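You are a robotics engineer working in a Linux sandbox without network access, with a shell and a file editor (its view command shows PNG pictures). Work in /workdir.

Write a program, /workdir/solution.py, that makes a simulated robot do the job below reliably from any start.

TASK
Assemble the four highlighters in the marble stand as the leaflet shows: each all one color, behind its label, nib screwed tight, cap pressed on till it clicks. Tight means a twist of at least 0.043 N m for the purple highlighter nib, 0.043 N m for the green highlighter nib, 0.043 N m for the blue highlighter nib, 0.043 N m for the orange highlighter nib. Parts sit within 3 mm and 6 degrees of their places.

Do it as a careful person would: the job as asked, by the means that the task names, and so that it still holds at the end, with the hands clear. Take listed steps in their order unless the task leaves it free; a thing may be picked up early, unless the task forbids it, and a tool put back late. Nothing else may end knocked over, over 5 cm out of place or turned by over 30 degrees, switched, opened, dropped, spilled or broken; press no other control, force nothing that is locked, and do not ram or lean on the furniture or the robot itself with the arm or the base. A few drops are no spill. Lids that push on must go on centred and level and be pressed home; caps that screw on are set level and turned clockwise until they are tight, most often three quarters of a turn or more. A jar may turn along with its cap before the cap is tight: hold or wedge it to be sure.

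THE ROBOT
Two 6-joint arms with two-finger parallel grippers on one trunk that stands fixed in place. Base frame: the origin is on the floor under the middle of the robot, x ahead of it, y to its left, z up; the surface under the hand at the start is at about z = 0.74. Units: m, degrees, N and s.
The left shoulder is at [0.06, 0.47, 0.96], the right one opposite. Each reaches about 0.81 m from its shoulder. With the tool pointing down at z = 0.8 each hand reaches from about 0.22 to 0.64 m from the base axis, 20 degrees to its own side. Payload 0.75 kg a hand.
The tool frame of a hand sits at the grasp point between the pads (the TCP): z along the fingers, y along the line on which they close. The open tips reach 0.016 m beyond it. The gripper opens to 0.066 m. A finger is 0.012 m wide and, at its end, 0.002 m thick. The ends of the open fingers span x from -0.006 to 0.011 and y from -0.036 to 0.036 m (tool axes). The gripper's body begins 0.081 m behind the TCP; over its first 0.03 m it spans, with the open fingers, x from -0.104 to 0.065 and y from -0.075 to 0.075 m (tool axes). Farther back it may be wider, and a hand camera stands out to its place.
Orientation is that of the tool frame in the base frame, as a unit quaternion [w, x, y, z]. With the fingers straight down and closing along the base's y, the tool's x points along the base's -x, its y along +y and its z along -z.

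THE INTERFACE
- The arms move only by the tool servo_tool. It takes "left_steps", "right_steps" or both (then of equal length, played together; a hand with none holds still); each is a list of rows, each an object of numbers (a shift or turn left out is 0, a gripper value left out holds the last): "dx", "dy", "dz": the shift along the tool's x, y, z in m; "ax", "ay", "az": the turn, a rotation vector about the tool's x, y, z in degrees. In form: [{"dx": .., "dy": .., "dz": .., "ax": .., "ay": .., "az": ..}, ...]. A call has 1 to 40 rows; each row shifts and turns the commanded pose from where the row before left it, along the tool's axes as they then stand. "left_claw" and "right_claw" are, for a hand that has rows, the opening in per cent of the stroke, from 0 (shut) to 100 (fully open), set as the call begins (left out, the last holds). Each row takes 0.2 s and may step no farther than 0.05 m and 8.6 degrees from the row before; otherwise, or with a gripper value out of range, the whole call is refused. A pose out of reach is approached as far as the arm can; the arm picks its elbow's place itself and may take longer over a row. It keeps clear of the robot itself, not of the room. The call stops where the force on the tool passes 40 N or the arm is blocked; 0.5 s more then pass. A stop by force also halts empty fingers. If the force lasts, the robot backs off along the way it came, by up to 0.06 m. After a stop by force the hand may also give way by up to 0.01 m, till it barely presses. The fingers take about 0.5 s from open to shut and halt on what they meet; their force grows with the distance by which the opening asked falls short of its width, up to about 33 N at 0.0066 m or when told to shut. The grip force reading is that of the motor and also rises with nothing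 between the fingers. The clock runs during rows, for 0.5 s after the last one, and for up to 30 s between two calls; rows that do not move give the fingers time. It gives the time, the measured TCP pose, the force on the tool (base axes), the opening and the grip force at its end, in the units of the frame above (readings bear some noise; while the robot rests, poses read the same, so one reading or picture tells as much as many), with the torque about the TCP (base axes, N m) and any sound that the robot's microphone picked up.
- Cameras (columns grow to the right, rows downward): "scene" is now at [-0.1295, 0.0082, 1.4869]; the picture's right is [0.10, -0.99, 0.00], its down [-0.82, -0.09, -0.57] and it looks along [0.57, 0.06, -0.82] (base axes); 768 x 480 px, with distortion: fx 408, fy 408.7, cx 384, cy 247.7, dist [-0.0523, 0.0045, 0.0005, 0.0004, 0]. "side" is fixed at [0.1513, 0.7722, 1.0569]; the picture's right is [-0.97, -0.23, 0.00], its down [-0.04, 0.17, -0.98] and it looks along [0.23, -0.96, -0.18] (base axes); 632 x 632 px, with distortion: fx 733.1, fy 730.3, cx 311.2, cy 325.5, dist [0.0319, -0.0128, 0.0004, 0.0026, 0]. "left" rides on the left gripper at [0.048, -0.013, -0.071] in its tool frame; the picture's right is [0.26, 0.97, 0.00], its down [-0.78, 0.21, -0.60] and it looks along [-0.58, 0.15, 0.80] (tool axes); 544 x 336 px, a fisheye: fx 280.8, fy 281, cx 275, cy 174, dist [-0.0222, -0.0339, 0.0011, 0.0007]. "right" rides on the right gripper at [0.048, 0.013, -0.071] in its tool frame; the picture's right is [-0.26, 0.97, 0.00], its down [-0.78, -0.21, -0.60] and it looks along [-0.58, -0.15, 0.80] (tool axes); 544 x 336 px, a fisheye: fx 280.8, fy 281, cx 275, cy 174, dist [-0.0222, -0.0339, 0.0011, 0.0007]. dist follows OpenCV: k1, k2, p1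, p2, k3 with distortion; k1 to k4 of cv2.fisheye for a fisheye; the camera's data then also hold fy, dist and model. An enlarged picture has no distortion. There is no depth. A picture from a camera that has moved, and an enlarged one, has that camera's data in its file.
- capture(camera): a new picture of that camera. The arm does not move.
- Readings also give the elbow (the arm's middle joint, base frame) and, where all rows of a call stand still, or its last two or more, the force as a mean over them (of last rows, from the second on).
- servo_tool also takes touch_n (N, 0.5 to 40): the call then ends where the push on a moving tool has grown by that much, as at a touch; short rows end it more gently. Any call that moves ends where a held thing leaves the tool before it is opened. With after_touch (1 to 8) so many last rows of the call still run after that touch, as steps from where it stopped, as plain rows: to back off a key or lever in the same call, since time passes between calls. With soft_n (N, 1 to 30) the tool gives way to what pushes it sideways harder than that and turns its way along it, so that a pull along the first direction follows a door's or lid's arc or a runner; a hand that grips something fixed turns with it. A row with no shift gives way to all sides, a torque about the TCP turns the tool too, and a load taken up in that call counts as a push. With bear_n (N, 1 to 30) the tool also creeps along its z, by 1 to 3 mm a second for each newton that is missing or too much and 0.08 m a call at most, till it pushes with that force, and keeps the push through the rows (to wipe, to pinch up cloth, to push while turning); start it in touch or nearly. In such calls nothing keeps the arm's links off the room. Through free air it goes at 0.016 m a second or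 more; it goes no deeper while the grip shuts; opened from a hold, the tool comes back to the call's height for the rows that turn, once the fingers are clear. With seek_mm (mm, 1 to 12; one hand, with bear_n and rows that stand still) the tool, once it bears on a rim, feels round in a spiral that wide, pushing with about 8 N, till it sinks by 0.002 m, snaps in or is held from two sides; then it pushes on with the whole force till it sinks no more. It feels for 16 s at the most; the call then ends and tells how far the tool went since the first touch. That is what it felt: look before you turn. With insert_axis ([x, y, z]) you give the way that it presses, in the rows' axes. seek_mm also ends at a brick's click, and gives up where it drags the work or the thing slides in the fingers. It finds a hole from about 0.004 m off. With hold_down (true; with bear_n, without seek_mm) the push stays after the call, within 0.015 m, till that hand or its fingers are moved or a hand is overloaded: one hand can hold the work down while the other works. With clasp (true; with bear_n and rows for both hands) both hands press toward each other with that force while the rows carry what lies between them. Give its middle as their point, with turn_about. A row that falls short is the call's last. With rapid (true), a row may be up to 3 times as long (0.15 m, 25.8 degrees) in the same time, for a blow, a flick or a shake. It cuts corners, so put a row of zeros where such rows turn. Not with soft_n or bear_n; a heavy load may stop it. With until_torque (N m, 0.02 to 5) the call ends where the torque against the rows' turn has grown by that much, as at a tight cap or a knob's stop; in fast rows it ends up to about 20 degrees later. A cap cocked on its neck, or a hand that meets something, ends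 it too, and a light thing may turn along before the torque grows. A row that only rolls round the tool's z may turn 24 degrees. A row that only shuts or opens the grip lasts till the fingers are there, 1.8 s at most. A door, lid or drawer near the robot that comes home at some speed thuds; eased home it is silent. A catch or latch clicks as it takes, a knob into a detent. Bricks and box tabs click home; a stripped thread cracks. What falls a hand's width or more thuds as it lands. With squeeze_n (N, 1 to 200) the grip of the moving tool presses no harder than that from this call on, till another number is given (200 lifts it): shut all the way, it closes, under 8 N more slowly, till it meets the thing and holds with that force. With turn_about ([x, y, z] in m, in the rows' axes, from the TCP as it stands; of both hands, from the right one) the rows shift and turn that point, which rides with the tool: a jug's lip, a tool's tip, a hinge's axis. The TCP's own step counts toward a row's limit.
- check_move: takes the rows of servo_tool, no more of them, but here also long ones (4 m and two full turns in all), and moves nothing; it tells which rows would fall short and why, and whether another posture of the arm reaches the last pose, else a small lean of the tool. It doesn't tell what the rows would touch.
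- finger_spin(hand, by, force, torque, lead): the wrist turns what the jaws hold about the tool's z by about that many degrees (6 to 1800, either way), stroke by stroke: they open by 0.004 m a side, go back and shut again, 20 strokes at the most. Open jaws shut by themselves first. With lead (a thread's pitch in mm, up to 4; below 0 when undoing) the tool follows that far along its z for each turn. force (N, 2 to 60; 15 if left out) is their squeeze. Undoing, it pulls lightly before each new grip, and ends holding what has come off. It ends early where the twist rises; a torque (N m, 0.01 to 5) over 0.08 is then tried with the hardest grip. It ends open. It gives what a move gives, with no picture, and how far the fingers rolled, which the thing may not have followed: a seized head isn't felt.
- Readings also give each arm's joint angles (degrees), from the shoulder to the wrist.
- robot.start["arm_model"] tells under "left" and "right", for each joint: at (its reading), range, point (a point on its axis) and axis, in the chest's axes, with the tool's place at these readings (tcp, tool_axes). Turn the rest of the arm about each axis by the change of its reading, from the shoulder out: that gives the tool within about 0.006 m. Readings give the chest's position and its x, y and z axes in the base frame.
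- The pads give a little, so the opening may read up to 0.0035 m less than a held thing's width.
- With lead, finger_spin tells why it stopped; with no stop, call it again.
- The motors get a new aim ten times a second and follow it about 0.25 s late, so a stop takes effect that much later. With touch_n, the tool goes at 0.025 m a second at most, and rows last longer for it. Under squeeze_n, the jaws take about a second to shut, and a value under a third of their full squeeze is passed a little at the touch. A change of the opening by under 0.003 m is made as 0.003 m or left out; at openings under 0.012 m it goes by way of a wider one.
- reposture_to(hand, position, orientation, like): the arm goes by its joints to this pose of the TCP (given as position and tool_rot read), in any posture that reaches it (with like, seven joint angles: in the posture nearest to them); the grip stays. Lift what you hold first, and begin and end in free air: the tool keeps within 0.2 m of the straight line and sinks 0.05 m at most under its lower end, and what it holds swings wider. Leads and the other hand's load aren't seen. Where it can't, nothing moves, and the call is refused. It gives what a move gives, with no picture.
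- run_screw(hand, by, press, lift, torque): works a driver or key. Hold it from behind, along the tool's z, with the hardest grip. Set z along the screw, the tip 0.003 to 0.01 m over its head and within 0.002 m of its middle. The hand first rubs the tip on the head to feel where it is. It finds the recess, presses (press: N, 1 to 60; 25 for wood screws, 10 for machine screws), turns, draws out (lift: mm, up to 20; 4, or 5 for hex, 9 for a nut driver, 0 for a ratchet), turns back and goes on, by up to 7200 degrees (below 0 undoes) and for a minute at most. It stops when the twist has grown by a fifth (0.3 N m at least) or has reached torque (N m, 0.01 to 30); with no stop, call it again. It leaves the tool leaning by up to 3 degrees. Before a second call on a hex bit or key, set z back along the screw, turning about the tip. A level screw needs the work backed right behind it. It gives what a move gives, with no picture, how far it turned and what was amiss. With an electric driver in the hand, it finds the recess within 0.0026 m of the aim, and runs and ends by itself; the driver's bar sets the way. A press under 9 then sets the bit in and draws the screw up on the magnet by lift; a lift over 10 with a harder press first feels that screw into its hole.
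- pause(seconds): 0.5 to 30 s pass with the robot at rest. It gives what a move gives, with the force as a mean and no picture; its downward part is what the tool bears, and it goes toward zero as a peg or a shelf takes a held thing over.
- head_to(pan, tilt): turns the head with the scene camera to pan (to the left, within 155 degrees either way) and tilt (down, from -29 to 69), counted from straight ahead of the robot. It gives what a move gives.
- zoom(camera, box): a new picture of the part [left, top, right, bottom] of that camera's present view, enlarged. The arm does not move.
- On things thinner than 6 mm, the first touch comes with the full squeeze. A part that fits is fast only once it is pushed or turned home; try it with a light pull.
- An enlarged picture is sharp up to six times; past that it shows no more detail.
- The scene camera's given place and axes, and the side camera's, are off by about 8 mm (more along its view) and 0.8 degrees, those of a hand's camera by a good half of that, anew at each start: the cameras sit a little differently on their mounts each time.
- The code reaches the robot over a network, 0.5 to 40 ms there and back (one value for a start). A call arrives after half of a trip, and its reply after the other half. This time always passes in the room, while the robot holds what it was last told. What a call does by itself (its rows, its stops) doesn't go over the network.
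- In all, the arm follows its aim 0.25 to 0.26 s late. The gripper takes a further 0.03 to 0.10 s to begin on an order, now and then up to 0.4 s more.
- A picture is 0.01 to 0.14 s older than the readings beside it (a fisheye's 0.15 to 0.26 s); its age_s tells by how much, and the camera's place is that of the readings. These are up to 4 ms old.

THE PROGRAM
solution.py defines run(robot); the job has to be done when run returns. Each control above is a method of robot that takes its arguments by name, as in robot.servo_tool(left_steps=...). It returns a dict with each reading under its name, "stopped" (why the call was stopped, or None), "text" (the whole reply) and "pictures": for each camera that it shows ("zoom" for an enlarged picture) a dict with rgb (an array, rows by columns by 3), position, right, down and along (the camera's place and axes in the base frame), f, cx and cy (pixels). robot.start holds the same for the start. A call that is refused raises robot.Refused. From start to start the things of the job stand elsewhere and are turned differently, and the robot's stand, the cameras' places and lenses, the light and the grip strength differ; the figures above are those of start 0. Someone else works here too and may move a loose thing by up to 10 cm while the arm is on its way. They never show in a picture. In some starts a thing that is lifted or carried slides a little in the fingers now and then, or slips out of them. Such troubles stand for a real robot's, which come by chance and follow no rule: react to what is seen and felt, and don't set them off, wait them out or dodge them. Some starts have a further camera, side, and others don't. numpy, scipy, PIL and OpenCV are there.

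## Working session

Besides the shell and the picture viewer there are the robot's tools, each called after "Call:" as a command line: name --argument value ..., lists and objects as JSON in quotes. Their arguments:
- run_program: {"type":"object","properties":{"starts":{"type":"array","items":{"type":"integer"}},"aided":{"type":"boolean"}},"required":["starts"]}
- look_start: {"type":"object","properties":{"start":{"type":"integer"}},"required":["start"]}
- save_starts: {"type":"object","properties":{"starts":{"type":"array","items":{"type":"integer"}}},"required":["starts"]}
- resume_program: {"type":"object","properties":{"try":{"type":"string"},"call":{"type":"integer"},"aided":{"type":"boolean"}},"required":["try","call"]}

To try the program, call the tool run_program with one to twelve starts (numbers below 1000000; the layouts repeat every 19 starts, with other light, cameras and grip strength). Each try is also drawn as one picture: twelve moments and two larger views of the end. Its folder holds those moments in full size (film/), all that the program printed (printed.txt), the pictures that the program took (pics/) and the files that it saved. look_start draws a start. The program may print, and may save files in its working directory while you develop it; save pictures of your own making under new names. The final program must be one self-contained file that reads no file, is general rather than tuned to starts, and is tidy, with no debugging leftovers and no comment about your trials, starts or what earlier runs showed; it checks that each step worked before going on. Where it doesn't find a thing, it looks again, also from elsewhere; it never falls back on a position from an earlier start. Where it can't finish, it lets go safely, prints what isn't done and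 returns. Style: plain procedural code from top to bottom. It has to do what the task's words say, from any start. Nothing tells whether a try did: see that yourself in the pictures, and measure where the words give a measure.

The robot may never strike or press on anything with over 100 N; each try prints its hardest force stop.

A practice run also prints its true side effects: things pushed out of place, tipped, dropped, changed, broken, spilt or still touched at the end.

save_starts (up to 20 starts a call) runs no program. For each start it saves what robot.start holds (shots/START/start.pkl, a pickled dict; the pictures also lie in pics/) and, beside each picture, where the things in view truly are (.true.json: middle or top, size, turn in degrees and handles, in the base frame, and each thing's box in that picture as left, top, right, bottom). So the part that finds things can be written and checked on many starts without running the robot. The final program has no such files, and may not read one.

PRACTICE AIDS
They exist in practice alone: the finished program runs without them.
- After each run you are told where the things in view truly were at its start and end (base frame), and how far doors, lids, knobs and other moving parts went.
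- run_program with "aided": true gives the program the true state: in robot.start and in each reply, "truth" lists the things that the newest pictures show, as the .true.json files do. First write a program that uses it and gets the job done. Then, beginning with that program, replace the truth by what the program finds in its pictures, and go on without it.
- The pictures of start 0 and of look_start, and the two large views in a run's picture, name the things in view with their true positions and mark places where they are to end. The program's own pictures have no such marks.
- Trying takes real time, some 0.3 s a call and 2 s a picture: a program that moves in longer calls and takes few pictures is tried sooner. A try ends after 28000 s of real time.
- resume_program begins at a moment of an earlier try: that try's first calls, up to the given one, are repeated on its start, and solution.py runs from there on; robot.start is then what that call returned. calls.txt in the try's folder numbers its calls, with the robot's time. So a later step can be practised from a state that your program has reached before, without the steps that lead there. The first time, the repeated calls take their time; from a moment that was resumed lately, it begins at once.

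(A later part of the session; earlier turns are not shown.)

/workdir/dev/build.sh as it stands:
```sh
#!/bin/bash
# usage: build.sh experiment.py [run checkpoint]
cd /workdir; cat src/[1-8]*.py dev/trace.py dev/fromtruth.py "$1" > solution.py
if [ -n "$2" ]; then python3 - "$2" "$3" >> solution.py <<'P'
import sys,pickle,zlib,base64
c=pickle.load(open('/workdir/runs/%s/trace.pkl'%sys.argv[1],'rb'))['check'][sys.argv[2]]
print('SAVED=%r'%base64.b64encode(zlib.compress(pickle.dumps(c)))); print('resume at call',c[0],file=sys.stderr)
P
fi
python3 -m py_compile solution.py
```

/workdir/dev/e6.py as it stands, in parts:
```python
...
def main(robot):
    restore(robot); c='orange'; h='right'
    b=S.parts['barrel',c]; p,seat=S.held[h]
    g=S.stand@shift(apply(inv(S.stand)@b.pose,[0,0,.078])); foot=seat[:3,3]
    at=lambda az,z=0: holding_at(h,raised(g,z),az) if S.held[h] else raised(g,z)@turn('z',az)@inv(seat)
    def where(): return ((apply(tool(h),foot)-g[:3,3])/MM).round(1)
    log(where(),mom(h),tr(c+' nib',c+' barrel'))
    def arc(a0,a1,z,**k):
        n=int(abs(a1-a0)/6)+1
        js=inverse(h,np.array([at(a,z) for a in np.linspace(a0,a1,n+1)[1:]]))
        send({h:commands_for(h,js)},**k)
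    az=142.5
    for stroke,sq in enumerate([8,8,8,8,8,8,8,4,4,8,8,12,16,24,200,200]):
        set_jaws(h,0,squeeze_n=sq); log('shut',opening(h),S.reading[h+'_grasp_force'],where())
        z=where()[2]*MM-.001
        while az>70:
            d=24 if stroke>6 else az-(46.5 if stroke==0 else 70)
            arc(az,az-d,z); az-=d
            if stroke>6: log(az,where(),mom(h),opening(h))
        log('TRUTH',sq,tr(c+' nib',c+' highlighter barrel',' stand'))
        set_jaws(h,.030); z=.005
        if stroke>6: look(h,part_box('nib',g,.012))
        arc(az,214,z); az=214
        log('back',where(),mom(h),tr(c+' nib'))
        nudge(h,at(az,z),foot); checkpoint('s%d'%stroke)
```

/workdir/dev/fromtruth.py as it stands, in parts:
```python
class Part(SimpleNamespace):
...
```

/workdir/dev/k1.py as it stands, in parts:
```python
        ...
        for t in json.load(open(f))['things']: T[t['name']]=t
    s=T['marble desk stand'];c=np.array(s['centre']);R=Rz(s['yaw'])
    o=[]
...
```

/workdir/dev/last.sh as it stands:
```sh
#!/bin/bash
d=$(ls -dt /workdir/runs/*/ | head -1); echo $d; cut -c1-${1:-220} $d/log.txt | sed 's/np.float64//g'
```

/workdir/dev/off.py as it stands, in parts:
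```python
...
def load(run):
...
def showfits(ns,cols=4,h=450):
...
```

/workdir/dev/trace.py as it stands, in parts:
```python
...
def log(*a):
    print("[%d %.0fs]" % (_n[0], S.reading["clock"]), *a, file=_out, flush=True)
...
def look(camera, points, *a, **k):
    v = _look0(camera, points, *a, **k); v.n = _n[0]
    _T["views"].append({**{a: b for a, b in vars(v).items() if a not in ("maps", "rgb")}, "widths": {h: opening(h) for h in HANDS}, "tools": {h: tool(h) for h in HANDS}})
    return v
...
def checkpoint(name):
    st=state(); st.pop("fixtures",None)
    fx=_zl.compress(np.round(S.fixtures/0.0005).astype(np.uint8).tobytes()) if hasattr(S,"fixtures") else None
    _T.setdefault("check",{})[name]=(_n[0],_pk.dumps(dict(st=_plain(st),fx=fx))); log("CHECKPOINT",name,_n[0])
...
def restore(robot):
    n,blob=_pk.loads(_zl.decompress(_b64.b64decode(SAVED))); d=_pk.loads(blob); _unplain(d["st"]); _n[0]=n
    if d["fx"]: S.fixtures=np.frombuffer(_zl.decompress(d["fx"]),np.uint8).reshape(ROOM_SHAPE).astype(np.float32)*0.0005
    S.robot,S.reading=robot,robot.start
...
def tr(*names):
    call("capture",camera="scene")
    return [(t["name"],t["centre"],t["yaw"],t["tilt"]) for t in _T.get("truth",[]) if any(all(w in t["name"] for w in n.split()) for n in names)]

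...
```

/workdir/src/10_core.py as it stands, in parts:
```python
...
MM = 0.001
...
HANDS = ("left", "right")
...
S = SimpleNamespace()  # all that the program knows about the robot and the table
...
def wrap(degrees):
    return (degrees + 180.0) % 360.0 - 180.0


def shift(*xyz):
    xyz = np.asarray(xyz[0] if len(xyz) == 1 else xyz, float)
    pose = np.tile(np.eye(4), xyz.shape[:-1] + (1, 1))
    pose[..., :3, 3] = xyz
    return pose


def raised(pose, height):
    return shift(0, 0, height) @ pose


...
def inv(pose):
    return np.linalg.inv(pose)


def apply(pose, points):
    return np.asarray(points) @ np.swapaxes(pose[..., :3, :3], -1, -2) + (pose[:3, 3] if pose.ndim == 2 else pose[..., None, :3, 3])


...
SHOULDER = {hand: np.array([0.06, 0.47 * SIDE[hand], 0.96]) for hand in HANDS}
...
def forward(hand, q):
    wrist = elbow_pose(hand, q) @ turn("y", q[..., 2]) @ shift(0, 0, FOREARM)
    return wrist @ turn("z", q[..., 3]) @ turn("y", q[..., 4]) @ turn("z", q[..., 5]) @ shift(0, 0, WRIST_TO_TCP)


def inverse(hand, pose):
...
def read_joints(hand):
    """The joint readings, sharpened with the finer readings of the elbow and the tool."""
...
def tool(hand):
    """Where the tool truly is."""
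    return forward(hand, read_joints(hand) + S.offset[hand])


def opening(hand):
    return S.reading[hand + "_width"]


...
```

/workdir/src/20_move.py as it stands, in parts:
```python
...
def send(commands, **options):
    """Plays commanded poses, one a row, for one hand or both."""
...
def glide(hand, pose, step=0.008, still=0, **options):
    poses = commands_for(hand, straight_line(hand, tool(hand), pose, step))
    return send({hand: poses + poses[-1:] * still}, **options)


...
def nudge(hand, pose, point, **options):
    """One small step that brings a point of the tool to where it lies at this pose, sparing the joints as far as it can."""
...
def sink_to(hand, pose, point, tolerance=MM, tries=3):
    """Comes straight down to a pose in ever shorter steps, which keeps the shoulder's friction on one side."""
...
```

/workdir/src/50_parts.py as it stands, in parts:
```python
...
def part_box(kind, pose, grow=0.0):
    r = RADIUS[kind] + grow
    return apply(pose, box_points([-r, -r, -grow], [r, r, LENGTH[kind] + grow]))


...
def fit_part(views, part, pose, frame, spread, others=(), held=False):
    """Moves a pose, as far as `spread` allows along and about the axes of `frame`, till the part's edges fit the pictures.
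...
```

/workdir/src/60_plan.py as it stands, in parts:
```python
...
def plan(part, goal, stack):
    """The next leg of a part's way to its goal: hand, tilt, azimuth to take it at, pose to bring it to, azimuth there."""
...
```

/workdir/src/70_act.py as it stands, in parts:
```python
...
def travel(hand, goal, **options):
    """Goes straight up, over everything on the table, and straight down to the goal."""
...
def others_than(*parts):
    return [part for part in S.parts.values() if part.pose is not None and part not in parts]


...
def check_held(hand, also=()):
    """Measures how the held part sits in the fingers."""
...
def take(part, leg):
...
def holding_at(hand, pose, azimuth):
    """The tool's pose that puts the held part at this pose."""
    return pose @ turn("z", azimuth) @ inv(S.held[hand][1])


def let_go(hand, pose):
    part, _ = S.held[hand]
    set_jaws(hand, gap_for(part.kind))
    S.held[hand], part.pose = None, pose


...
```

```bash
cd /workdir; dev/last.sh 260 | grep -v -e back -e CHECK | sed -e 's/highlighter //g' -e 's/marble desk //' | tail -n 88
```

```text
[179 238s] [0.9 1.4 5.7] ('Mz -0.030 Mtool 0.029', [-3.0, -3.1, 6.7]) [('orange barrel', [0.507, -0.113, 0.791], -101.0, 1), ('orange nib', [0.508, -0.112, 0.853], -123.0, 1), ('orange barrel cap', [0.522, -0.263, 0.764], -101.0, 0)]
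[180 240s] shut 0.0174 8.3 [0.9 1.5 5.7]
[182 244s] TRUTH 8 [('stand', [0.508, -0.034, 0.758], -101.0, 0), ('orange barrel', [0.506, -0.113, 0.791], -103.0, 1), ('orange nib', [0.505, -0.113, 0.852], 141.0, 1)]
[187 253s] shut 0.0179 9.2 [-0.1 -0.1  4.8]
[189 258s] TRUTH 8 [('stand', [0.508, -0.034, 0.758], -101.0, 0), ('orange barrel', [0.506, -0.113, 0.791], -102.0, 1), ('orange nib', [0.505, -0.113, 0.852], -2.0, 1)]
[194 267s] shut 0.0179 8.6 [ 0.8 -0.1  5.7]
[196 273s] TRUTH 8 [('stand', [0.508, -0.034, 0.758], -101.0, 0), ('orange barrel', [0.506, -0.113, 0.791], -102.0, 1), ('orange nib', [0.505, -0.113, 0.851], -143.0, 1)]
[201 282s] shut 0.0176 7.7 [ 1.8 -0.3 10.6]
[203 287s] TRUTH 8 [('stand', [0.508, -0.034, 0.758], -101.0, 0), ('orange barrel', [0.507, -0.113, 0.791], -103.0, 1), ('orange nib', [0.506, -0.114, 0.85], 75.0, 1)]
[208 296s] shut 0.0176 8.9 [-0.   1.2  5.6]
[210 301s] TRUTH 8 [('stand', [0.508, -0.034, 0.758], -101.0, 0), ('orange barrel', [0.506, -0.113, 0.791], -101.0, 2), ('orange nib', [0.504, -0.113, 0.849], -70.0, 2)]
[215 310s] shut 0.0179 9.0 [0.  0.1 3.5]
[217 316s] TRUTH 8 [('stand', [0.508, -0.034, 0.758], -101.0, 0), ('orange barrel', [0.506, -0.113, 0.791], -102.0, 1), ('orange nib', [0.505, -0.113, 0.848], 146.0, 1)]
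[222 325s] shut 0.0179 7.7 [ 2.4 -1.4  4.3]
[224 330s] TRUTH 8 [('stand', [0.508, -0.034, 0.758], -101.0, 0), ('orange barrel', [0.507, -0.113, 0.791], -102.0, 1), ('orange nib', [0.507, -0.114, 0.848], 5.0, 1)]
[229 339s] shut 0.0179 2.7 [ 0.6 -0.9  3.9]
[230 341s] 190 [ 0.4 -1.2  1.4] ('Mz 0.060 Mtool -0.010', [12.4, 7.8, -0.8]) 0.0176
[231 342s] 166 [ 0.4 -0.6  1.2] ('Mz 0.050 Mtool -0.012', [11.0, 8.4, 0.0]) 0.0176
[232 344s] 142 [ 0.1 -0.7  1. ] ('Mz -0.020 Mtool 0.039', [5.8, 5.0, -0.4]) 0.0176
[233 345s] 118 [-0.1 -0.8  1.1] ('Mz 0.040 Mtool 0.005', [-9.5, -8.0, -0.1]) 0.0176
[234 347s] 94 [-0.8 -0.3  1.1] ('Mz 0.070 Mtool -0.017', [-8.4, -7.5, -0.3]) 0.0179
[235 348s] 70 [0.1 0.1 1. ] ('Mz 0.080 Mtool -0.027', [-10.7, -9.7, 0.8]) 0.0179
[236 348s] TRUTH 4 [('stand', [0.508, -0.034, 0.758], -101.0, 0), ('orange barrel', [0.507, -0.114, 0.791], -102.0, 1), ('orange nib', [0.507, -0.114, 0.847], -107.0, 1)]
[242 358s] shut 0.0179 4.1 [1.  0.1 8.7]
[243 359s] 190 [ 0.6 -1.1  6. ] ('Mz 0.050 Mtool 0.004', [11.6, 6.9, 0.0]) 0.0179
[244 361s] 166 [-0.1 -1.   5.3] ('Mz 0.070 Mtool -0.014', [10.1, 7.6, -0.7]) 0.0182
[245 362s] 142 [-0.3 -0.4  4.8] ('Mz 0.050 Mtool -0.022', [10.0, 8.7, 0.0]) 0.0179
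[246 364s] 118 [-1.4 -0.8  5.2] ('Mz 0.040 Mtool 0.009', [-9.9, -7.9, -0.1]) 0.0176
[247 366s] 94 [-2.3  1.4  5.3] ('Mz 0.060 Mtool -0.036', [-9.5, -6.4, 0.1]) 0.0174
[248 367s] 70 [-2.8  1.9  5.2] ('Mz 0.110 Mtool -0.049', [-10.8, -8.6, 0.1]) 0.0165
[249 367s] TRUTH 4 [('stand', [0.508, -0.034, 0.758], -101.0, 0), ('orange barrel', [0.508, -0.114, 0.791], -101.0, 3), ('orange nib', [0.51, -0.116, 0.847], -114.0, 3)]
[255 376s] shut 0.0176 8.0 [2.2 0.8 8.6]
[256 378s] 190 [0.4 0.1 7.7] ('Mz 0.090 Mtool -0.023', [10.6, 7.2, 2.1]) 0.0179
[257 379s] 166 [ 0.5 -0.8  6.8] ('Mz 0.110 Mtool -0.066', [9.8, 7.1, 0.8]) 0.0176
[258 381s] 142 [-0.2 -0.1  6.1] ('Mz 0.060 Mtool -0.041', [9.7, 7.0, 0.9]) 0.0176
[259 382s] 118 [-0.1  0.1  6. ] ('Mz 0.060 Mtool -0.020', [-8.8, -8.0, 0.0]) 0.0179
[260 384s] 94 [-0.7  0.3  6.2] ('Mz 0.090 Mtool -0.027', [-9.5, -8.4, -0.7]) 0.0179
[261 385s] 70 [-2.   1.9  6.1] ('Mz 0.100 Mtool -0.037', [-11.2, -10.3, -0.3]) 0.0174
[262 385s] TRUTH 8 [('stand', [0.508, -0.034, 0.758], -101.0, 0), ('orange barrel', [0.507, -0.113, 0.791], -103.0, 1), ('orange nib', [0.508, -0.114, 0.847], -125.0, 1)]
[268 394s] shut 0.0179 7.7 [ 3.5 -1.   8.6]
[269 396s] 190 [ 1.  -1.5  7. ] ('Mz 0.100 Mtool -0.030', [11.8, 7.1, 2.2]) 0.0179
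[270 397s] 166 [-0.3 -1.1  6.4] ('Mz 0.140 Mtool -0.110', [11.0, 7.2, -0.1]) 0.0176
[271 399s] 142 [-0.6 -0.7  6. ] ('Mz 0.030 Mtool -0.003', [9.8, 8.6, 1.2]) 0.0176
[272 400s] 118 [-1.3 -0.2  5.9] ('Mz 0.060 Mtool -0.002', [-10.4, -8.0, 0.8]) 0.0179
[273 402s] 94 [-0.9  0.6  7.3] ('Mz 0.090 Mtool -0.034', [-10.5, -7.9, 0.5]) 0.0174
[274 404s] 70 [-2.5  3.1  7. ] ('Mz 0.020 Mtool 0.043', [-12.6, -8.0, 0.4]) 0.0154
[275 404s] TRUTH 8 [('stand', [0.508, -0.034, 0.758], -101.0, 0), ('orange barrel', [0.508, -0.114, 0.792], -101.0, 3), ('orange nib', [0.511, -0.115, 0.848], -123.0, 3)]
[281 413s] shut 0.0179 9.7 [3.9 0.9 9.8]
[282 414s] 190 [ 1.2 -1.8  8.4] ('Mz 0.100 Mtool -0.052', [10.0, 6.8, 1.1]) 0.0179
[283 416s] 166 [ 0.3 -1.5  7.6] ('Mz 0.140 Mtool -0.090', [10.6, 7.4, 1.2]) 0.0176
[284 417s] 142 [-0.1 -0.8  6.9] ('Mz 0.090 Mtool -0.066', [7.6, 7.0, 0.7]) 0.0174
[285 419s] 118 [-0.7 -0.2  6.9] ('Mz 0.110 Mtool -0.060', [-9.7, -7.9, 1.0]) 0.0176
[286 420s] 94 [-1.   0.5  7.5] ('Mz 0.110 Mtool -0.043', [-9.5, -7.9, -0.5]) 0.0179
[287 422s] 70 [-0.8  1.2  7.3] ('Mz 0.120 Mtool -0.049', [-9.8, -7.6, -0.3]) 0.0176
[288 422s] TRUTH 12 [('stand', [0.508, -0.034, 0.758], -101.0, 0), ('orange barrel', [0.507, -0.113, 0.792], -104.0, 0), ('orange nib', [0.507, -0.114, 0.848], -127.0, 0)]
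[294 430s] shut 0.0174 15.9 [0.8 0.  7.6]
[295 432s] 190 [ 0.3 -2.   5.2] ('Mz 0.150 Mtool -0.091', [11.2, 7.0, 1.3]) 0.0174
[296 433s] 166 [ 0.1 -0.9  4.9] ('Mz 0.210 Mtool -0.157', [9.9, 6.6, 0.3]) 0.0174
[297 435s] 142 [-0.9 -1.   4.6] ('Mz 0.130 Mtool -0.091', [8.9, 6.9, 0.0]) 0.0174
[298 436s] 118 [-1.3 -0.3  4.5] ('Mz 0.040 Mtool 0.012', [-9.7, -7.2, 0.4]) 0.0174
[299 438s] 94 [-2.7  1.1  5.6] ('Mz 0.070 Mtool -0.011', [-10.5, -9.1, 2.1]) 0.0171
[300 440s] 70 [-2.8  3.4  5.6] ('Mz 0.110 Mtool -0.049', [-11.6, -8.2, 1.8]) 0.0148
[301 440s] TRUTH 16 [('stand', [0.508, -0.034, 0.758], -101.0, 0), ('orange barrel', [0.508, -0.114, 0.792], -101.0, 3), ('orange nib', [0.511, -0.115, 0.848], -124.0, 3)]
[307 449s] shut 0.0176 21.8 [4.1 0.8 9.8]
[308 450s] 190 [ 0.7 -1.9  8.9] ('Mz 0.200 Mtool -0.145', [11.2, 6.4, 2.7]) 0.0174
[309 452s] 166 [ 0.4 -0.4  8.3] ('Mz 0.240 Mtool -0.183', [11.2, 7.1, 2.8]) 0.0174
[310 453s] 142 [ 0.2 -0.3  8. ] ('Mz 0.140 Mtool -0.122', [8.5, 7.7, 0.4]) 0.0171
[311 455s] 118 [-0.6 -0.2  7.7] ('Mz 0.100 Mtool -0.049', [-9.9, -6.7, 1.4]) 0.0174
[312 457s] 94 [-0.2  0.4  8. ] ('Mz 0.160 Mtool -0.073', [-9.4, -7.9, 2.3]) 0.0174
[313 458s] 70 [-2.1  1.8  8. ] ('Mz 0.270 Mtool -0.178', [-11.1, -8.3, -0.2]) 0.0171
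[314 458s] TRUTH 24 [('stand', [0.508, -0.034, 0.758], -101.0, 0), ('orange barrel', [0.507, -0.113, 0.791], -104.0, 0), ('orange nib', [0.507, -0.114, 0.847], -126.0, 0)]
[320 466s] shut 0.0174 32.9 [4.2 0.8 9. ]
[321 468s] 190 [ 0.2 -2.1  7.6] ('Mz 0.330 Mtool -0.267', [12.5, 8.1, 1.8]) 0.0171
[322 470s] 166 [ 0.3 -1.1  7.4] ('Mz 0.300 Mtool -0.245', [10.1, 6.5, 0.7]) 0.0171
[323 471s] 142 [-0.5 -0.7  7. ] ('Mz 0.110 Mtool -0.084', [5.2, 4.1, 0.1]) 0.0171
[324 473s] 118 [-1.4 -0.3  7.3] ('Mz 0.130 Mtool -0.061', [-9.0, -7.1, 0.5]) 0.0171
[325 474s] 94 [-3.1  1.2  7.3] ('Mz 0.110 Mtool -0.036', [-11.2, -8.2, 2.1]) 0.0168
[326 476s] 70 [-3.6  3.6  7.3] ('Mz 0.120 Mtool -0.041', [-11.2, -7.7, 1.8]) 0.0146
[327 476s] TRUTH 200 [('stand', [0.508, -0.034, 0.758], -101.0, 0), ('orange barrel', [0.508, -0.114, 0.791], -101.0, 2), ('orange nib', [0.51, -0.115, 0.847], -122.0, 2)]
[333 484s] shut 0.0174 33.1 [-0.9 -1.4  7. ]
[334 486s] 190 [ 0.3 -2.3  4.8] ('Mz 0.300 Mtool -0.235', [12.4, 7.6, 0.8]) 0.0171
[335 487s] 166 [-0.2 -1.3  4.5] ('Mz 0.270 Mtool -0.223', [10.3, 7.9, 0.4]) 0.0168
[336 489s] 142 [-0.5 -0.6  4.2] ('Mz 0.160 Mtool -0.139', [8.9, 8.6, -1.0]) 0.0171
[337 490s] 118 [-0.5  0.   4.3] ('Mz 0.180 Mtool -0.111', [-9.8, -8.2, 0.4]) 0.0171
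[338 492s] 94 [-1.5  0.8  4.8] ('Mz 0.240 Mtool -0.158', [-9.3, -7.5, 0.7]) 0.0174
[339 494s] 70 [-2.1  2.1  5.1] ('Mz 0.340 Mtool -0.253', [-10.3, -7.8, 0.0]) 0.0168
[340 494s] TRUTH 200 [('stand', [0.507, -0.034, 0.758], -101.0, 0), ('orange barrel', [0.507, -0.113, 0.792], -105.0, 0), ('orange nib', [0.507, -0.113, 0.848], -128.0, 0)]
[345 501s] real time 298
```

```bash
cd /workdir; cat > dev/k2.py <<'E'
exec(open('/workdir/dev/off.py').read())
X=[];Y=[]
for run in ['011_start0','012_start0','013_start0','014_start0','015_start0','018_start0']:
    try: load(run)
    except Exception as e: print(run,e); continue
    for n,name,k,r,cmd,_ in TR['calls']:
        S.reading=r
        for h in HANDS:
            if name!='servo_tool' or h+'_steps' not in k or r['stopped'] or 'bear_n' in k: continue
            q=read_joints(h); qc=inverse(h,cmd[h])
            P=forward(h,q+np.vstack([np.zeros(6),.001*np.eye(6)]))
            J=np.array([np.r_[P[i+1,:3,3]-P[0,:3,3],Rotation.from_matrix(P[i+1,:3,:3]@P[0,:3,:3].T).as_rotvec()] for i in range(6)])/np.radians(.001)
            tau=J@np.r_[r[h+'_contact_force'],r[h+'_moment']]
            X.append(np.r_[wrap(qc-q),np.linalg.norm(P[0,:2,3]-SHOULDER[h][:2])]);Y.append(tau)
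X=np.array(X);Y=np.array(Y);print(len(X))
for j in range(6):
    A=np.c_[X[:,j],X[:,6],np.ones(len(X))]
    f=least_squares(lambda c:A@c-Y[:,j],np.zeros(3),loss='soft_l1',f_scale=.05)
    print(j,f.x,'res',np.median(abs(f.fun)).round(3),'range',np.percentile(X[:,j],[1,25,75,99]).round(2),np.percentile(Y[:,j],[1,25,75,99]).round(2))
E
python3 dev/k2.py; grep -n "cap" runs/018_start0/calls.txt | head -3; tail -3 runs/018_start0/log.txt; grep CHECK runs/018_start0/log.txt | tail -3
```

```text
795
0 [-0.5734 -0.4241  0.259 ] res 0.282 range [-0.28 -0.1   0.2   0.41] [-1.23 -0.3   0.28  1.25]
1 [-0.7276 -1.6473 -0.5965] res 0.559 range [-3.09 -0.59 -0.2   0.64] [-8.1  -1.67 -0.05  2.64]
2 [-3.0095  3.1969 -2.744 ] res 0.867 range [-1.3  -0.37  0.13  1.11] [-6.26 -1.59  1.06  3.98]
3 [ 0.0373 -0.0145  0.0072] res 0.147 range [-0.71 -0.19  0.28  0.97] [-0.44 -0.15  0.14  0.5 ]
4 [ 0.2392  1.6449 -0.8938] res 0.467 range [-1.34 -0.44 -0.01  0.61] [-2.65 -0.38  0.72  2.89]
5 [-0.0084 -0.014   0.0065] res 0.028 range [-0.96 -0.21  0.22  0.94] [-0.16 -0.03  0.03  0.08]
5:5 6.2 s capture
72:72 103.5 s capture
96:96 138.3 s capture
[344 500s] back [ 1.3 -3.1  1.3] ('Mz -0.050 Mtool -0.002', [-13.4, -8.1, -1.0]) [('orange highlighter nib', [0.506, -0.113, 0.847], -123.0, 0)]
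[345 501s] CHECKPOINT s15 345
[345 501s] real time 298
[319 466s] CHECKPOINT s13 319
[332 483s] CHECKPOINT s14 332
[345 501s] CHECKPOINT s15 345
```

```bash
cd /workdir; cat > dev/e7.py <<'E'
def main(robot):
    restore(robot); c='orange'; h='right'
    b=S.parts['barrel',c]; nib,seat=S.held[h]
    g=S.stand@shift(apply(inv(S.stand)@b.pose,[0,0,.078])); nib.pose=g; S.held[h]=None
    S.parts['cartridge',c].pose=None
    if ('cap',c) not in S.parts: S.parts['cap',c]=Part(kind='cap',colour=c,pose=shift(.522,-.263,.74),failed=0)
    p=S.parts['cap',c]
    L=plan(p,g,[b,nib]); log(vars(L)|dict(pose=0)); h=L.hand
    take(p,L)
    travel(h,holding_at(h,raised(g,.05),L.put))
    v=check_held(h,[part_box('nib',g,.002)])
    P,s=fit_part([v],nib,nib.pose,np.eye(4),(2,2,2,1,1,2),others_than(nib)); log('nib',s,(P-nib.pose)[:3,3])
    g=shift(P[0,3]-g[0,3],P[1,3]-g[1,3],0)@g; foot=S.held[h][1][:3,3]
    at=lambda z=0: holding_at(h,raised(g,z),L.put)
    def where(): return ((apply(tool(h),foot)-g[:3,3])/MM).round(1)
    log(sink_to(h,at(.026),foot)); checkpoint('over')
    for z in range(22,3,-3):
        nudge(h,at(z*MM),foot); log(z,where(),S.reading[h+'_contact_force'])
    checkpoint('on'); log(tr(c+' barrel',c+' nib'))
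    for i in range(16):
        w=where()*MM
        send({h:[shift(-.7*w[0],-.7*w[1],-.003)@S.command[h]]*3})
        log(i,where(),S.reading[h+'_contact_force'],S.reading[h+'_moment'],(inverse(h,S.command[h])-read_joints(h)).round(2),opening(h),[t[1:] for t in tr(c+' barrel')])
        if S.reading[h+'_contact_force'][2]>32: break
    look(h,part_box('cap',g,.012))
    nudge(h,at(0),foot); let_go(h,g); glide(h,raised(tool(h),.06)); look(h,part_box('cap',g,.012)); log(tr(c+' barrel',' stand'))
E
dev/build.sh dev/e7.py 018_start0 s15
```

```text
resume at call 345
```

Call:
resume_program --try "018_start0" --call 345 --aided true

```text
start 0: the program ran to its end; ended at 547 s after 61 calls; force stops 0; side effects: none; picture: runs/019_start0/film.png
truly, at the start (base frame, m): marble desk stand middle [0.507, -0.034, 0.758], turned -101.0 degrees; purple highlighter barrel middle [0.335, -0.151, 0.783], turned 5.0 degrees; purple ink cartridge middle [0.384, 0.018, 0.782], turned -90.0 degrees; green highlighter barrel middle [0.506, 0.211, 0.783], turned -115.0 degrees; green ink cartridge middle [0.384, -0.066, 0.782], turned -90.0 degrees; blue highlighter barrel middle [0.524, 0.107, 0.783], turned 180.0 degrees; blue ink cartridge middle [0.385, 0.06, 0.782], turned -90.0 degrees; orange highlighter barrel middle [0.346, 0.162, 0.783], turned -140.0 degrees; orange ink cartridge middle [0.384, -0.024, 0.782], turned -90.0 degrees; purple highlighter nib middle [0.457, -0.187, 0.761], turned -85.0 degrees; purple barrel cap middle [0.581, -0.304, 0.764], turned -99.0 degrees; green highlighter nib middle [0.407, -0.22, 0.749], turned -67.0 degrees; green barrel cap middle [0.302, -0.271, 0.764], turned -105.0 degrees; blue highlighter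 nib middle [0.397, -0.135, 0.761], turned -108.0 degrees; blue barrel cap middle [0.404, -0.304, 0.764], turned -53.0 degrees; orange highlighter nib middle [0.461, -0.257, 0.761], turned -91.0 degrees
truly, at the end (base frame, m): marble desk stand middle [0.508, -0.034, 0.758], turned -101.0 degrees; purple highlighter barrel middle [0.535, 0.04, 0.791], turned 79.0 degrees; purple ink cartridge middle [0.572, 0.016, 0.745], turned 1.0 degrees; green highlighter barrel middle [0.506, 0.211, 0.783], turned -115.0 degrees; green ink cartridge middle [0.385, -0.066, 0.782], turned -90.0 degrees; blue highlighter barrel middle [0.524, 0.107, 0.783], turned 180.0 degrees; blue ink cartridge middle [0.384, 0.06, 0.782], turned -90.0 degrees; orange highlighter barrel middle [0.507, -0.113, 0.791], turned -101.0 degrees; purple highlighter nib middle [0.457, -0.187, 0.761], turned -85.0 degrees; purple barrel cap middle [0.581, -0.304, 0.764], turned -99.0 degrees; green highlighter nib middle [0.407, -0.22, 0.749], turned -67.0 degrees; green barrel cap middle [0.302, -0.271, 0.764], turned -105.0 degrees; blue highlighter nib middle [0.397, -0.135, 0.761], turned -108.0 degrees; blue barrel cap middle [0.404, -0.304, 0.764], turned -53.0 degrees; orange highlighter nib middle [0.507, -0.113, 0.847], turned -123.0 degrees; orange barrel cap middle [0.507, -0.113, 0.85], turned -94.0 degrees
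```

```bash
cd /workdir; dev/last.sh 300 | grep -v -e back -e CHECK | sed -e 's/highlighter //g' -e 's/marble desk //' | tail -n 88
```

```text
/workdir/runs/019_start0/
[345 501s] {'hand': 'right', 'tilt': (15.0), 'take': (37.5), 'pose': 0, 'put': (142.5), 'final': True, 'merit': (1.3612224202603542)}
[347 506s] check cap orange 0.91 [3.8 3.3 0.4] 0.4
[351 510s]   take miss [0.1 0.7 0.8]
[352 510s]   gripped 0.0213 33.3 [1.  0.1 0.8]
[355 515s] held cap 0.75 [0.5 1.  7.4] [-0.2 -1.7  0. ] width 0.0213
[355 515s] nib 0.0 [0.0003 0.0006 0.    ]
[360 519s] [0.0016 0.0016 0.004 ]
[361 520s] 22 [-3.8 -2.2 16.6] [3.2, 1.8, 3.2]
[362 521s] 19 [ 5.4  2.2 26.8] [-5.4, -2.7, -2.0]
[363 521s] 16 [ 3.2  2.7 21.8] [3.6, 2.6, 12.2]
[364 522s] 13 [ 2.1  0.8 15.8] [2.7, 2.9, 11.2]
[365 523s] 10 [ 2.   0.9 15.6] [5.8, 3.9, 15.7]
[366 524s] 7 [ 2.4  1.5 14.7] [8.2, 6.4, 17.4]
[367 524s] 4 [ 2.3  2.  14.2] [6.8, 5.8, 18.6]
[368 524s] [('orange barrel', [0.507, -0.113, 0.791], -102.0, 1), ('orange nib', [0.507, -0.112, 0.847], -124.0, 1), ('orange barrel cap', [0.509, -0.11, 0.864], -96.0, 9)]
[370 526s] 0 [-3.3 -2.3  0.5] [6.1, 3.8, 10.0] [-0.08, 0.1, 0.01] [ 0.15 -0.33  1.33  0.3  -1.34 -0.26] 0.0213 [([0.506, -0.114, 0.791], -101.0, 2), ([0.505, -0.114, 0.851], -95.0, 1)]
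[372 527s] 1 [-2.  -1.9 -0.6] [-5.6, -4.5, 10.4] [-0.06, 0.02, -0.01] [ 0.2   0.26  0.6   0.28 -1.06 -0.26] 0.0213 [([0.506, -0.113, 0.791], -101.0, 1), ([0.506, -0.114, 0.85], -95.0, 1)]
[374 528s] 2 [-0.2 -0.2 -0.8] [-8.7, -7.5, 12.6] [-0.05, 0.06, 0.02] [ 0.16  0.53  0.63  0.34 -1.11 -0.27] 0.0213 [([0.507, -0.113, 0.791], -100.0, 1), ([0.507, -0.112, 0.85], -95.0, 1)]
[376 529s] 3 [ 0.3  0.  -1. ] [-6.9, -4.5, 15.9] [-0.21, 0.28, -0.03] [ 0.2   0.71  0.82  0.3  -1.42 -0.25] 0.0213 [([0.507, -0.113, 0.791], -100.0, 1), ([0.508, -0.112, 0.85], -95.0, 1)]
[378 530s] 4 [ 1.3  0.9 -0.7] [-4.3, -2.6, 17.4] [-0.22, 0.32, -0.05] [ 0.2   0.89  1.11  0.29 -1.56 -0.23] 0.0213 [([0.508, -0.112, 0.791], -101.0, 2), ([0.509, -0.111, 0.85], -94.0, 2)]
[380 531s] 5 [ 2.9  2.1 -1. ] [4.2, 2.5, 21.8] [-0.23, 0.26, 0.0] [ 0.22  0.85  1.66  0.28 -1.55 -0.22] 0.0213 [([0.508, -0.112, 0.791], -101.0, 3), ([0.51, -0.11, 0.85], -94.0, 3)]
[382 532s] 6 [ 2.9  2.2 -1.2] [5.5, 4.7, 23.8] [-0.17, 0.22, -0.01] [ 0.22  1.06  1.75  0.3  -1.22 -0.21] 0.0213 [([0.508, -0.112, 0.791], -101.0, 3), ([0.51, -0.11, 0.85], -94.0, 3)]
[384 534s] 7 [ 2.8  2.  -1. ] [7.2, 4.6, 24.9] [-0.14, 0.2, 0.01] [ 0.23  1.18  2.13  0.3  -1.29 -0.21] 0.0213 [([0.508, -0.112, 0.791], -101.0, 2), ([0.509, -0.111, 0.85], -94.0, 2)]
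[386 535s] 8 [ 2.   1.3 -2.3] [7.0, 5.1, 24.0] [-0.04, 0.07, 0.04] [ 0.24  1.4   2.    0.31 -0.96 -0.2 ] 0.0213 [([0.507, -0.113, 0.791], -100.0, 1), ([0.508, -0.111, 0.85], -94.0, 2)]
[388 536s] 9 [ 1.1  1.  -3.2] [7.2, 6.1, 25.9] [-0.09, 0.07, 0.02] [ 0.27  1.64  1.96  0.2  -0.92 -0.19] 0.0213 [([0.507, -0.113, 0.791], -100.0, 1), ([0.507, -0.112, 0.85], -94.0, 1)]
[390 537s] 10 [ 1.3  0.9 -4.5] [8.9, 6.1, 24.7] [-0.09, 0.1, 0.01] [ 0.28  1.74  2.08  0.2  -0.93 -0.19] 0.0213 [([0.507, -0.113, 0.791], -100.0, 1), ([0.507, -0.112, 0.85], -94.0, 1)]
[392 538s] 11 [ 1.2  0.8 -6.6] [7.4, 6.6, 26.2] [-0.06, 0.05, -0.01] [ 0.29  1.78  2.18  0.19 -0.89 -0.19] 0.0213 [([0.507, -0.113, 0.791], -100.0, 1), ([0.507, -0.112, 0.85], -94.0, 1)]
[394 539s] 12 [ 0.8  0.5 -8.6] [7.2, 6.4, 26.8] [-0.09, 0.16, 0.02] [ 0.29  1.85  2.24  0.2  -0.94 -0.18] 0.0213 [([0.507, -0.113, 0.791], -100.0, 0), ([0.507, -0.112, 0.85], -94.0, 0)]
[396 540s] 13 [  0.3   0.3 -11.3] [9.4, 6.0, 28.5] [-0.13, 0.06, 0.03] [ 0.29  1.99  2.03  0.2  -0.75 -0.18] 0.0213 [([0.506, -0.113, 0.791], -100.0, 1), ([0.506, -0.113, 0.85], -94.0, 0)]
[398 542s] 14 [  0.6   0.5 -11.8] [6.0, 3.2, 27.4] [-0.11, 0.05, 0.01] [ 0.29  2.22  2.11  0.19 -0.88 -0.18] 0.0213 [([0.507, -0.113, 0.791], -100.0, 1), ([0.506, -0.112, 0.85], -94.0, 0)]
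[400 543s] 15 [  0.4   0.5 -13.8] [7.0, 4.2, 28.7] [-0.1, 0.08, 0.0] [ 0.27  2.37  2.03  0.19 -0.83 -0.19] 0.0213 [([0.506, -0.113, 0.791], -100.0, 0), ([0.506, -0.112, 0.85], -94.0, 0)]
[406 547s] [('stand', [0.508, -0.034, 0.758], -101.0, 0), ('orange barrel', [0.507, -0.113, 0.791], -101.0, 0), ('orange barrel cap', [0.507, -0.113, 0.85], -94.0, 0)]
[406 547s] real time 299
```

```bash
cd /workdir; python3 - <<'E'
exec(open('/workdir/dev/off.py').read())
load('019_start0')
base=None
for n,name,k,r,cmd,_ in TR['calls']:
    if base is None: base=set(r); print(base)
    if set(r)-base: print(n,{a:r[a] for a in set(r)-base})
showfits(list(VIEWS),4,450)
E
grep -n -i -e click -e sound runs/019_start0/*.txt | head
```

```text
{'right_elbow', 'right_mean force', 'right_contact_force', 'left_mean force', 'right_tool_rot', 'stopped', 'right_width', 'left_moment', 'left_contact_force', 'left_tool_rot', 'chest axes', 'right_position', 'left_grasp_force', 'right_joint angles', 'left_width', "right joints allow a turn about the tool's z of", 'head pan, tilt', 'left_joint angles', 'chest position', 'right_moment', 'left_elbow', 'right_grasp_force', 'left_position', 'clock'}
371 {'heard': 'snap'}
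```

View /workdir/view/a.png

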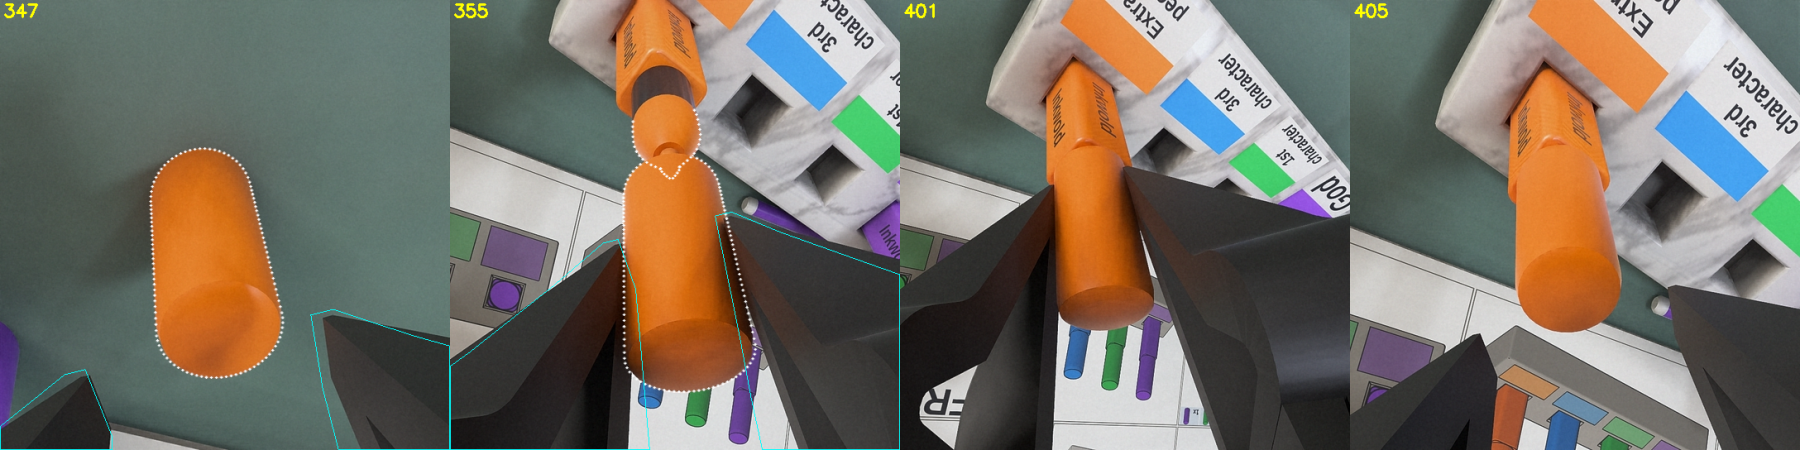

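```bash
cd /workdir; cat > dev/k3.py <<'E'
exec(open('/workdir/dev/off.py').read())
load(sys.argv[1]); h=sys.argv[2]; a,b=int(sys.argv[3]),int(sys.argv[4])
np.set_printoptions(formatter={'float':lambda v:'%6.2f'%v})
last=None
for n,name,k,r,cmd,_ in TR['calls']:
    S.reading=r; q=read_joints(h); qc=inverse(h,cmd[h])
    if a<=n<=b and h+'_steps' in k and last is not None:
        print(n,len(k[h+'_steps']),'dqc',np.clip(qc-last[1],-99,99)[[0,1,2,4]],'dq',np.clip(q-last[0],-99,99)[[0,1,2,4]],'lag',(qc-q)[[0,1,2,4]],'reach %.2f'%np.linalg.norm(tool(h)[:2,3]-SHOULDER[h][:2]),'q',q[[1,2,4]].round())
    last=q,qc
E
python3 dev/k3.py 019_start0 right 346 376; python3 dev/k3.py 015_start0 right 140 178
```

```text
348 4 dqc [  0.17   4.40  -0.92  -4.23] dq [ -0.09   4.51  -0.15  -4.20] lag [  0.25  -0.25  -0.46  -1.39] reach 0.51 q [ 36.00  93.00  39.00]
349 1 dqc [  0.29   0.79  -0.58  -0.54] dq [  0.23   0.91  -0.71  -0.35] lag [  0.31  -0.37  -0.33  -1.59] reach 0.51 q [ 37.00  92.00  38.00]
350 1 dqc [  0.04   0.45   0.40  -0.18] dq [ -0.00   0.32   0.04  -0.84] lag [  0.36  -0.23   0.04  -0.92] reach 0.51 q [ 37.00  92.00  37.00]
351 1 dqc [  0.06  -0.06   0.29   0.07] dq [  0.10   0.20   0.10   0.26] lag [  0.31  -0.50   0.23  -1.12] reach 0.51 q [ 37.00  93.00  38.00]
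352 1 dqc [  0.00   0.00   0.00   0.00] dq [  0.01   0.02  -0.01   0.10] lag [  0.30  -0.52   0.24  -1.22] reach 0.51 q [ 37.00  93.00  38.00]
353 3 dqc [  0.00  -5.60  -1.51   5.90] dq [  0.09  -3.49  -0.89   5.56] lag [  0.21  -2.63  -0.38  -0.88] reach 0.51 q [ 34.00  92.00  43.00]
354 14 dqc [ 15.55   5.22 -26.71  22.21] dq [ 15.66   3.78 -28.45  23.08] lag [  0.10  -1.19   1.36  -1.75] reach 0.57 q [ 38.00  63.00  66.00]
356 2 dqc [ -0.01   2.26  -0.89   0.28] dq [ -0.04   1.98   0.04  -0.23] lag [  0.13  -0.91   0.43  -1.23] reach 0.57 q [ 39.00  63.00  66.00]
357 1 dqc [  0.08   1.09  -1.21  -0.51] dq [ -0.02   1.45  -1.44   0.04] lag [  0.23  -1.27   0.66  -1.79] reach 0.58 q [ 41.00  62.00  66.00]
358 1 dqc [  0.11  -1.28   0.31   0.28] dq [  0.00   0.11  -0.15   0.05] lag [  0.34  -2.66   1.11  -1.56] reach 0.58 q [ 41.00  62.00  66.00]
359 1 dqc [  0.09   0.08   0.26   0.01] dq [  0.17  -0.20   0.47  -0.48] lag [  0.26  -2.38   0.91  -1.07] reach 0.58 q [ 41.00  62.00  66.00]
360 1 dqc [ -0.01  -0.18   0.26   1.15] dq [ -0.00  -0.01   0.11   0.92] lag [  0.25  -2.55   1.06  -0.84] reach 0.57 q [ 41.00  62.00  67.00]
361 1 dqc [ -0.01   2.24   0.01  -0.48] dq [  0.03   0.45   0.15   0.10] lag [  0.21  -0.75   0.92  -1.41] reach 0.57 q [ 41.00  62.00  67.00]
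362 1 dqc [ -0.41  -1.67  -1.72  -0.56] dq [ -0.28   0.07  -1.87  -0.10] lag [  0.08  -2.49   1.07  -1.87] reach 0.58 q [ 41.00  61.00  67.00]
363 1 dqc [  0.20   2.64   0.80   0.20] dq [  0.09   0.25   0.46  -0.36] lag [  0.18  -0.09   1.40  -1.31] reach 0.58 q [ 42.00  61.00  66.00]
364 1 dqc [  0.01   0.16   0.56  -0.03] dq [  0.04   0.40   0.36  -0.14] lag [  0.15  -0.33   1.61  -1.20] reach 0.58 q [ 42.00  61.00  66.00]
365 1 dqc [  0.04   0.25   0.30  -0.22] dq [  0.02   0.01   0.01  -0.01] lag [  0.17  -0.09   1.89  -1.41] reach 0.58 q [ 42.00  61.00  66.00]
366 1 dqc [  0.02   0.29   0.26  -0.36] dq [  0.02  -0.11   0.43  -0.68] lag [  0.17   0.31   1.73  -1.09] reach 0.58 q [ 42.00  62.00  66.00]
367 1 dqc [  0.01   0.07   0.35  -0.41] dq [ -0.00  -0.01   0.14  -0.22] lag [  0.18   0.38   1.94  -1.28] reach 0.58 q [ 42.00  62.00  65.00]
369 3 dqc [ -0.01  -0.28   1.11  -0.84] dq [  0.01   0.43   1.72  -0.78] lag [  0.15  -0.33   1.33  -1.34] reach 0.57 q [ 42.00  64.00  65.00]
371 3 dqc [ -0.02   0.83  -0.95   0.12] dq [ -0.06   0.24  -0.22  -0.16] lag [  0.20   0.26   0.60  -1.06] reach 0.57 q [ 43.00  63.00  64.00]
373 3 dqc [  0.02   0.64  -0.60  -0.04] dq [  0.05   0.38  -0.62   0.01] lag [  0.16   0.53   0.63  -1.11] reach 0.58 q [ 43.00  63.00  64.00]
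375 3 dqc [  0.00   0.25   0.13  -0.38] dq [ -0.04   0.07  -0.07  -0.07] lag [  0.20   0.71   0.82  -1.42] reach 0.58 q [ 43.00  63.00  64.00]
146 4 dqc [ -0.01   5.48   0.45  -5.81] dq [ -0.01   5.56   0.47  -5.84] lag [  0.05  -0.22  -0.01  -0.40] reach 0.46 q [ 33.00 103.00  37.00]
147 1 dqc [  0.01   0.63  -0.79  -0.37] dq [  0.01   0.63  -0.05  -0.76] lag [  0.05  -0.22  -0.75  -0.01] reach 0.46 q [ 33.00 103.00  37.00]
148 1 dqc [  0.13   0.42  -0.04  -0.45] dq [  0.05   0.36  -0.02  -0.04] lag [  0.13  -0.16  -0.78  -0.42] reach 0.46 q [ 34.00 103.00  36.00]
149 1 dqc [  0.05   0.07  -0.08  -0.13] dq [  0.11   0.25  -0.41   0.06] lag [  0.07  -0.34  -0.44  -0.62] reach 0.46 q [ 34.00 103.00  37.00]
150 1 dqc [ -0.26   0.05   0.62   0.05] dq [ -0.01   0.01   0.08  -0.23] lag [ -0.18  -0.30   0.09  -0.34] reach 0.46 q [ 34.00 103.00  36.00]
151 1 dqc [ -0.08  -0.01   0.19   0.43] dq [ -0.21   0.04   0.28  -0.07] lag [ -0.05  -0.35  -0.00   0.16] reach 0.46 q [ 34.00 103.00  36.00]
152 1 dqc [  0.00   0.00   0.00   0.00] dq [ -0.01   0.02   0.10   0.30] lag [ -0.04  -0.37  -0.10  -0.14] reach 0.46 q [ 34.00 103.00  37.00]
153 3 dqc [ -0.00  -6.15  -0.83   4.82] dq [ -0.02  -4.26  -0.11   4.44] lag [ -0.02  -2.27  -0.82   0.25] reach 0.45 q [ 30.00 103.00  41.00]
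154 16 dqc [ 15.60  10.93 -34.85  18.65] dq [ 15.33   9.06 -35.81  19.53] lag [  0.26  -0.39   0.14  -0.64] reach 0.57 q [ 39.00  67.00  60.00]
156 1 dqc [ -0.45   0.52   0.08  -0.16] dq [  0.03   0.42   0.07  -0.27] lag [ -0.22  -0.30   0.15  -0.53] reach 0.57 q [ 39.00  67.00  60.00]
157 1 dqc [ -0.01   0.38   0.09  -0.22] dq [ -0.11   0.27   0.41  -0.44] lag [ -0.12  -0.18  -0.17  -0.30] reach 0.57 q [ 39.00  68.00  60.00]
158 1 dqc [  0.28   0.38   0.01  -0.44] dq [  0.02   0.44   0.01  -0.38] lag [  0.15  -0.24  -0.17  -0.36] reach 0.57 q [ 40.00  68.00  59.00]
159 1 dqc [  0.04   0.39   0.26  -0.39] dq [  0.01   0.58   0.08  -0.35] lag [  0.18  -0.43   0.01  -0.40] reach 0.57 q [ 40.00  68.00  59.00]
160 1 dqc [  0.05   0.46   0.08  -0.40] dq [  0.16   0.35   0.03  -0.36] lag [  0.07  -0.33   0.06  -0.44] reach 0.57 q [ 41.00  68.00  59.00]
161 1 dqc [ -0.26   0.46   0.14  -0.44] dq [ -0.05   0.33   0.20  -0.67] lag [ -0.13  -0.20  -0.00  -0.22] reach 0.57 q [ 41.00  68.00  58.00]
162 1 dqc [  0.00   0.06   0.23  -0.29] dq [ -0.09  -0.01   0.08  -0.19] lag [ -0.04  -0.13   0.15  -0.32] reach 0.57 q [ 41.00  68.00  58.00]
163 1 dqc [  0.20  -0.03   0.22  -0.19] dq [ -0.01   0.01   0.01  -0.01] lag [  0.17  -0.17   0.36  -0.50] reach 0.57 q [ 41.00  68.00  58.00]
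164 1 dqc [ -0.01  -0.03   0.23  -0.12] dq [  0.05  -0.03   0.15  -0.47] lag [  0.12  -0.17   0.44  -0.14] reach 0.58 q [ 41.00  68.00  57.00]
165 1 dqc [  0.04   0.02   0.13  -0.22] dq [ -0.04  -0.16   0.32  -0.33] lag [  0.20   0.01   0.26  -0.04] reach 0.58 q [ 41.00  69.00  57.00]
166 1 dqc [  0.07  -0.30   0.38   0.17] dq [  0.07  -0.01   0.01   0.02] lag [  0.19  -0.29   0.63   0.11] reach 0.58 q [ 41.00  69.00  57.00]
167 1 dqc [ -0.43   0.14   0.09  -0.43] dq [ -0.02  -0.23   0.46  -0.44] lag [ -0.22   0.08   0.26   0.12] reach 0.58 q [ 41.00  69.00  57.00]
168 1 dqc [  0.47  -0.17   0.05  -0.45] dq [  0.02  -0.07   0.18  -0.22] lag [  0.23  -0.01   0.13  -0.11] reach 0.58 q [ 41.00  69.00  56.00]
169 1 dqc [ -0.42  -0.25   0.35   0.30] dq [ -0.02  -0.01  -0.00   0.13] lag [ -0.17  -0.26   0.49   0.06] reach 0.57 q [ 41.00  69.00  57.00]
170 1 dqc [ -0.04   0.31  -1.22  -0.53] dq [ -0.01   0.00  -0.03  -0.04] lag [ -0.20   0.05  -0.70  -0.43] reach 0.57 q [ 41.00  69.00  56.00]
171 1 dqc [  0.47  -0.26   0.99   0.55] dq [  0.04  -0.04   0.15  -0.18] lag [  0.23  -0.16   0.13   0.30] reach 0.57 q [ 41.00  69.00  56.00]
172 1 dqc [ -0.53   0.01   0.18  -0.02] dq [ -0.03  -0.08   0.08   0.17] lag [ -0.28  -0.07   0.23   0.11] reach 0.57 q [ 40.00  69.00  56.00]
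173 1 dqc [  0.51   0.19  -1.06  -0.66] dq [ -0.01   0.28  -0.51   0.01] lag [  0.24  -0.16  -0.32  -0.56] reach 0.58 q [ 41.00  69.00  56.00]
174 1 dqc [ -0.00  -2.25   0.95   0.94] dq [  0.03  -0.21   0.37   0.03] lag [  0.20  -2.20   0.26   0.35] reach 0.57 q [ 41.00  69.00  57.00]
175 1 dqc [ -0.53   2.24  -0.98  -0.81] dq [ -0.01   0.00  -0.01  -0.09] lag [ -0.32   0.04  -0.71  -0.37] reach 0.57 q [ 41.00  69.00  56.00]
176 1 dqc [  0.61  -0.14   0.83  -0.01] dq [  0.10  -0.02   0.05  -0.24] lag [  0.19  -0.08   0.07  -0.14] reach 0.58 q [ 41.00  69.00  56.00]
```

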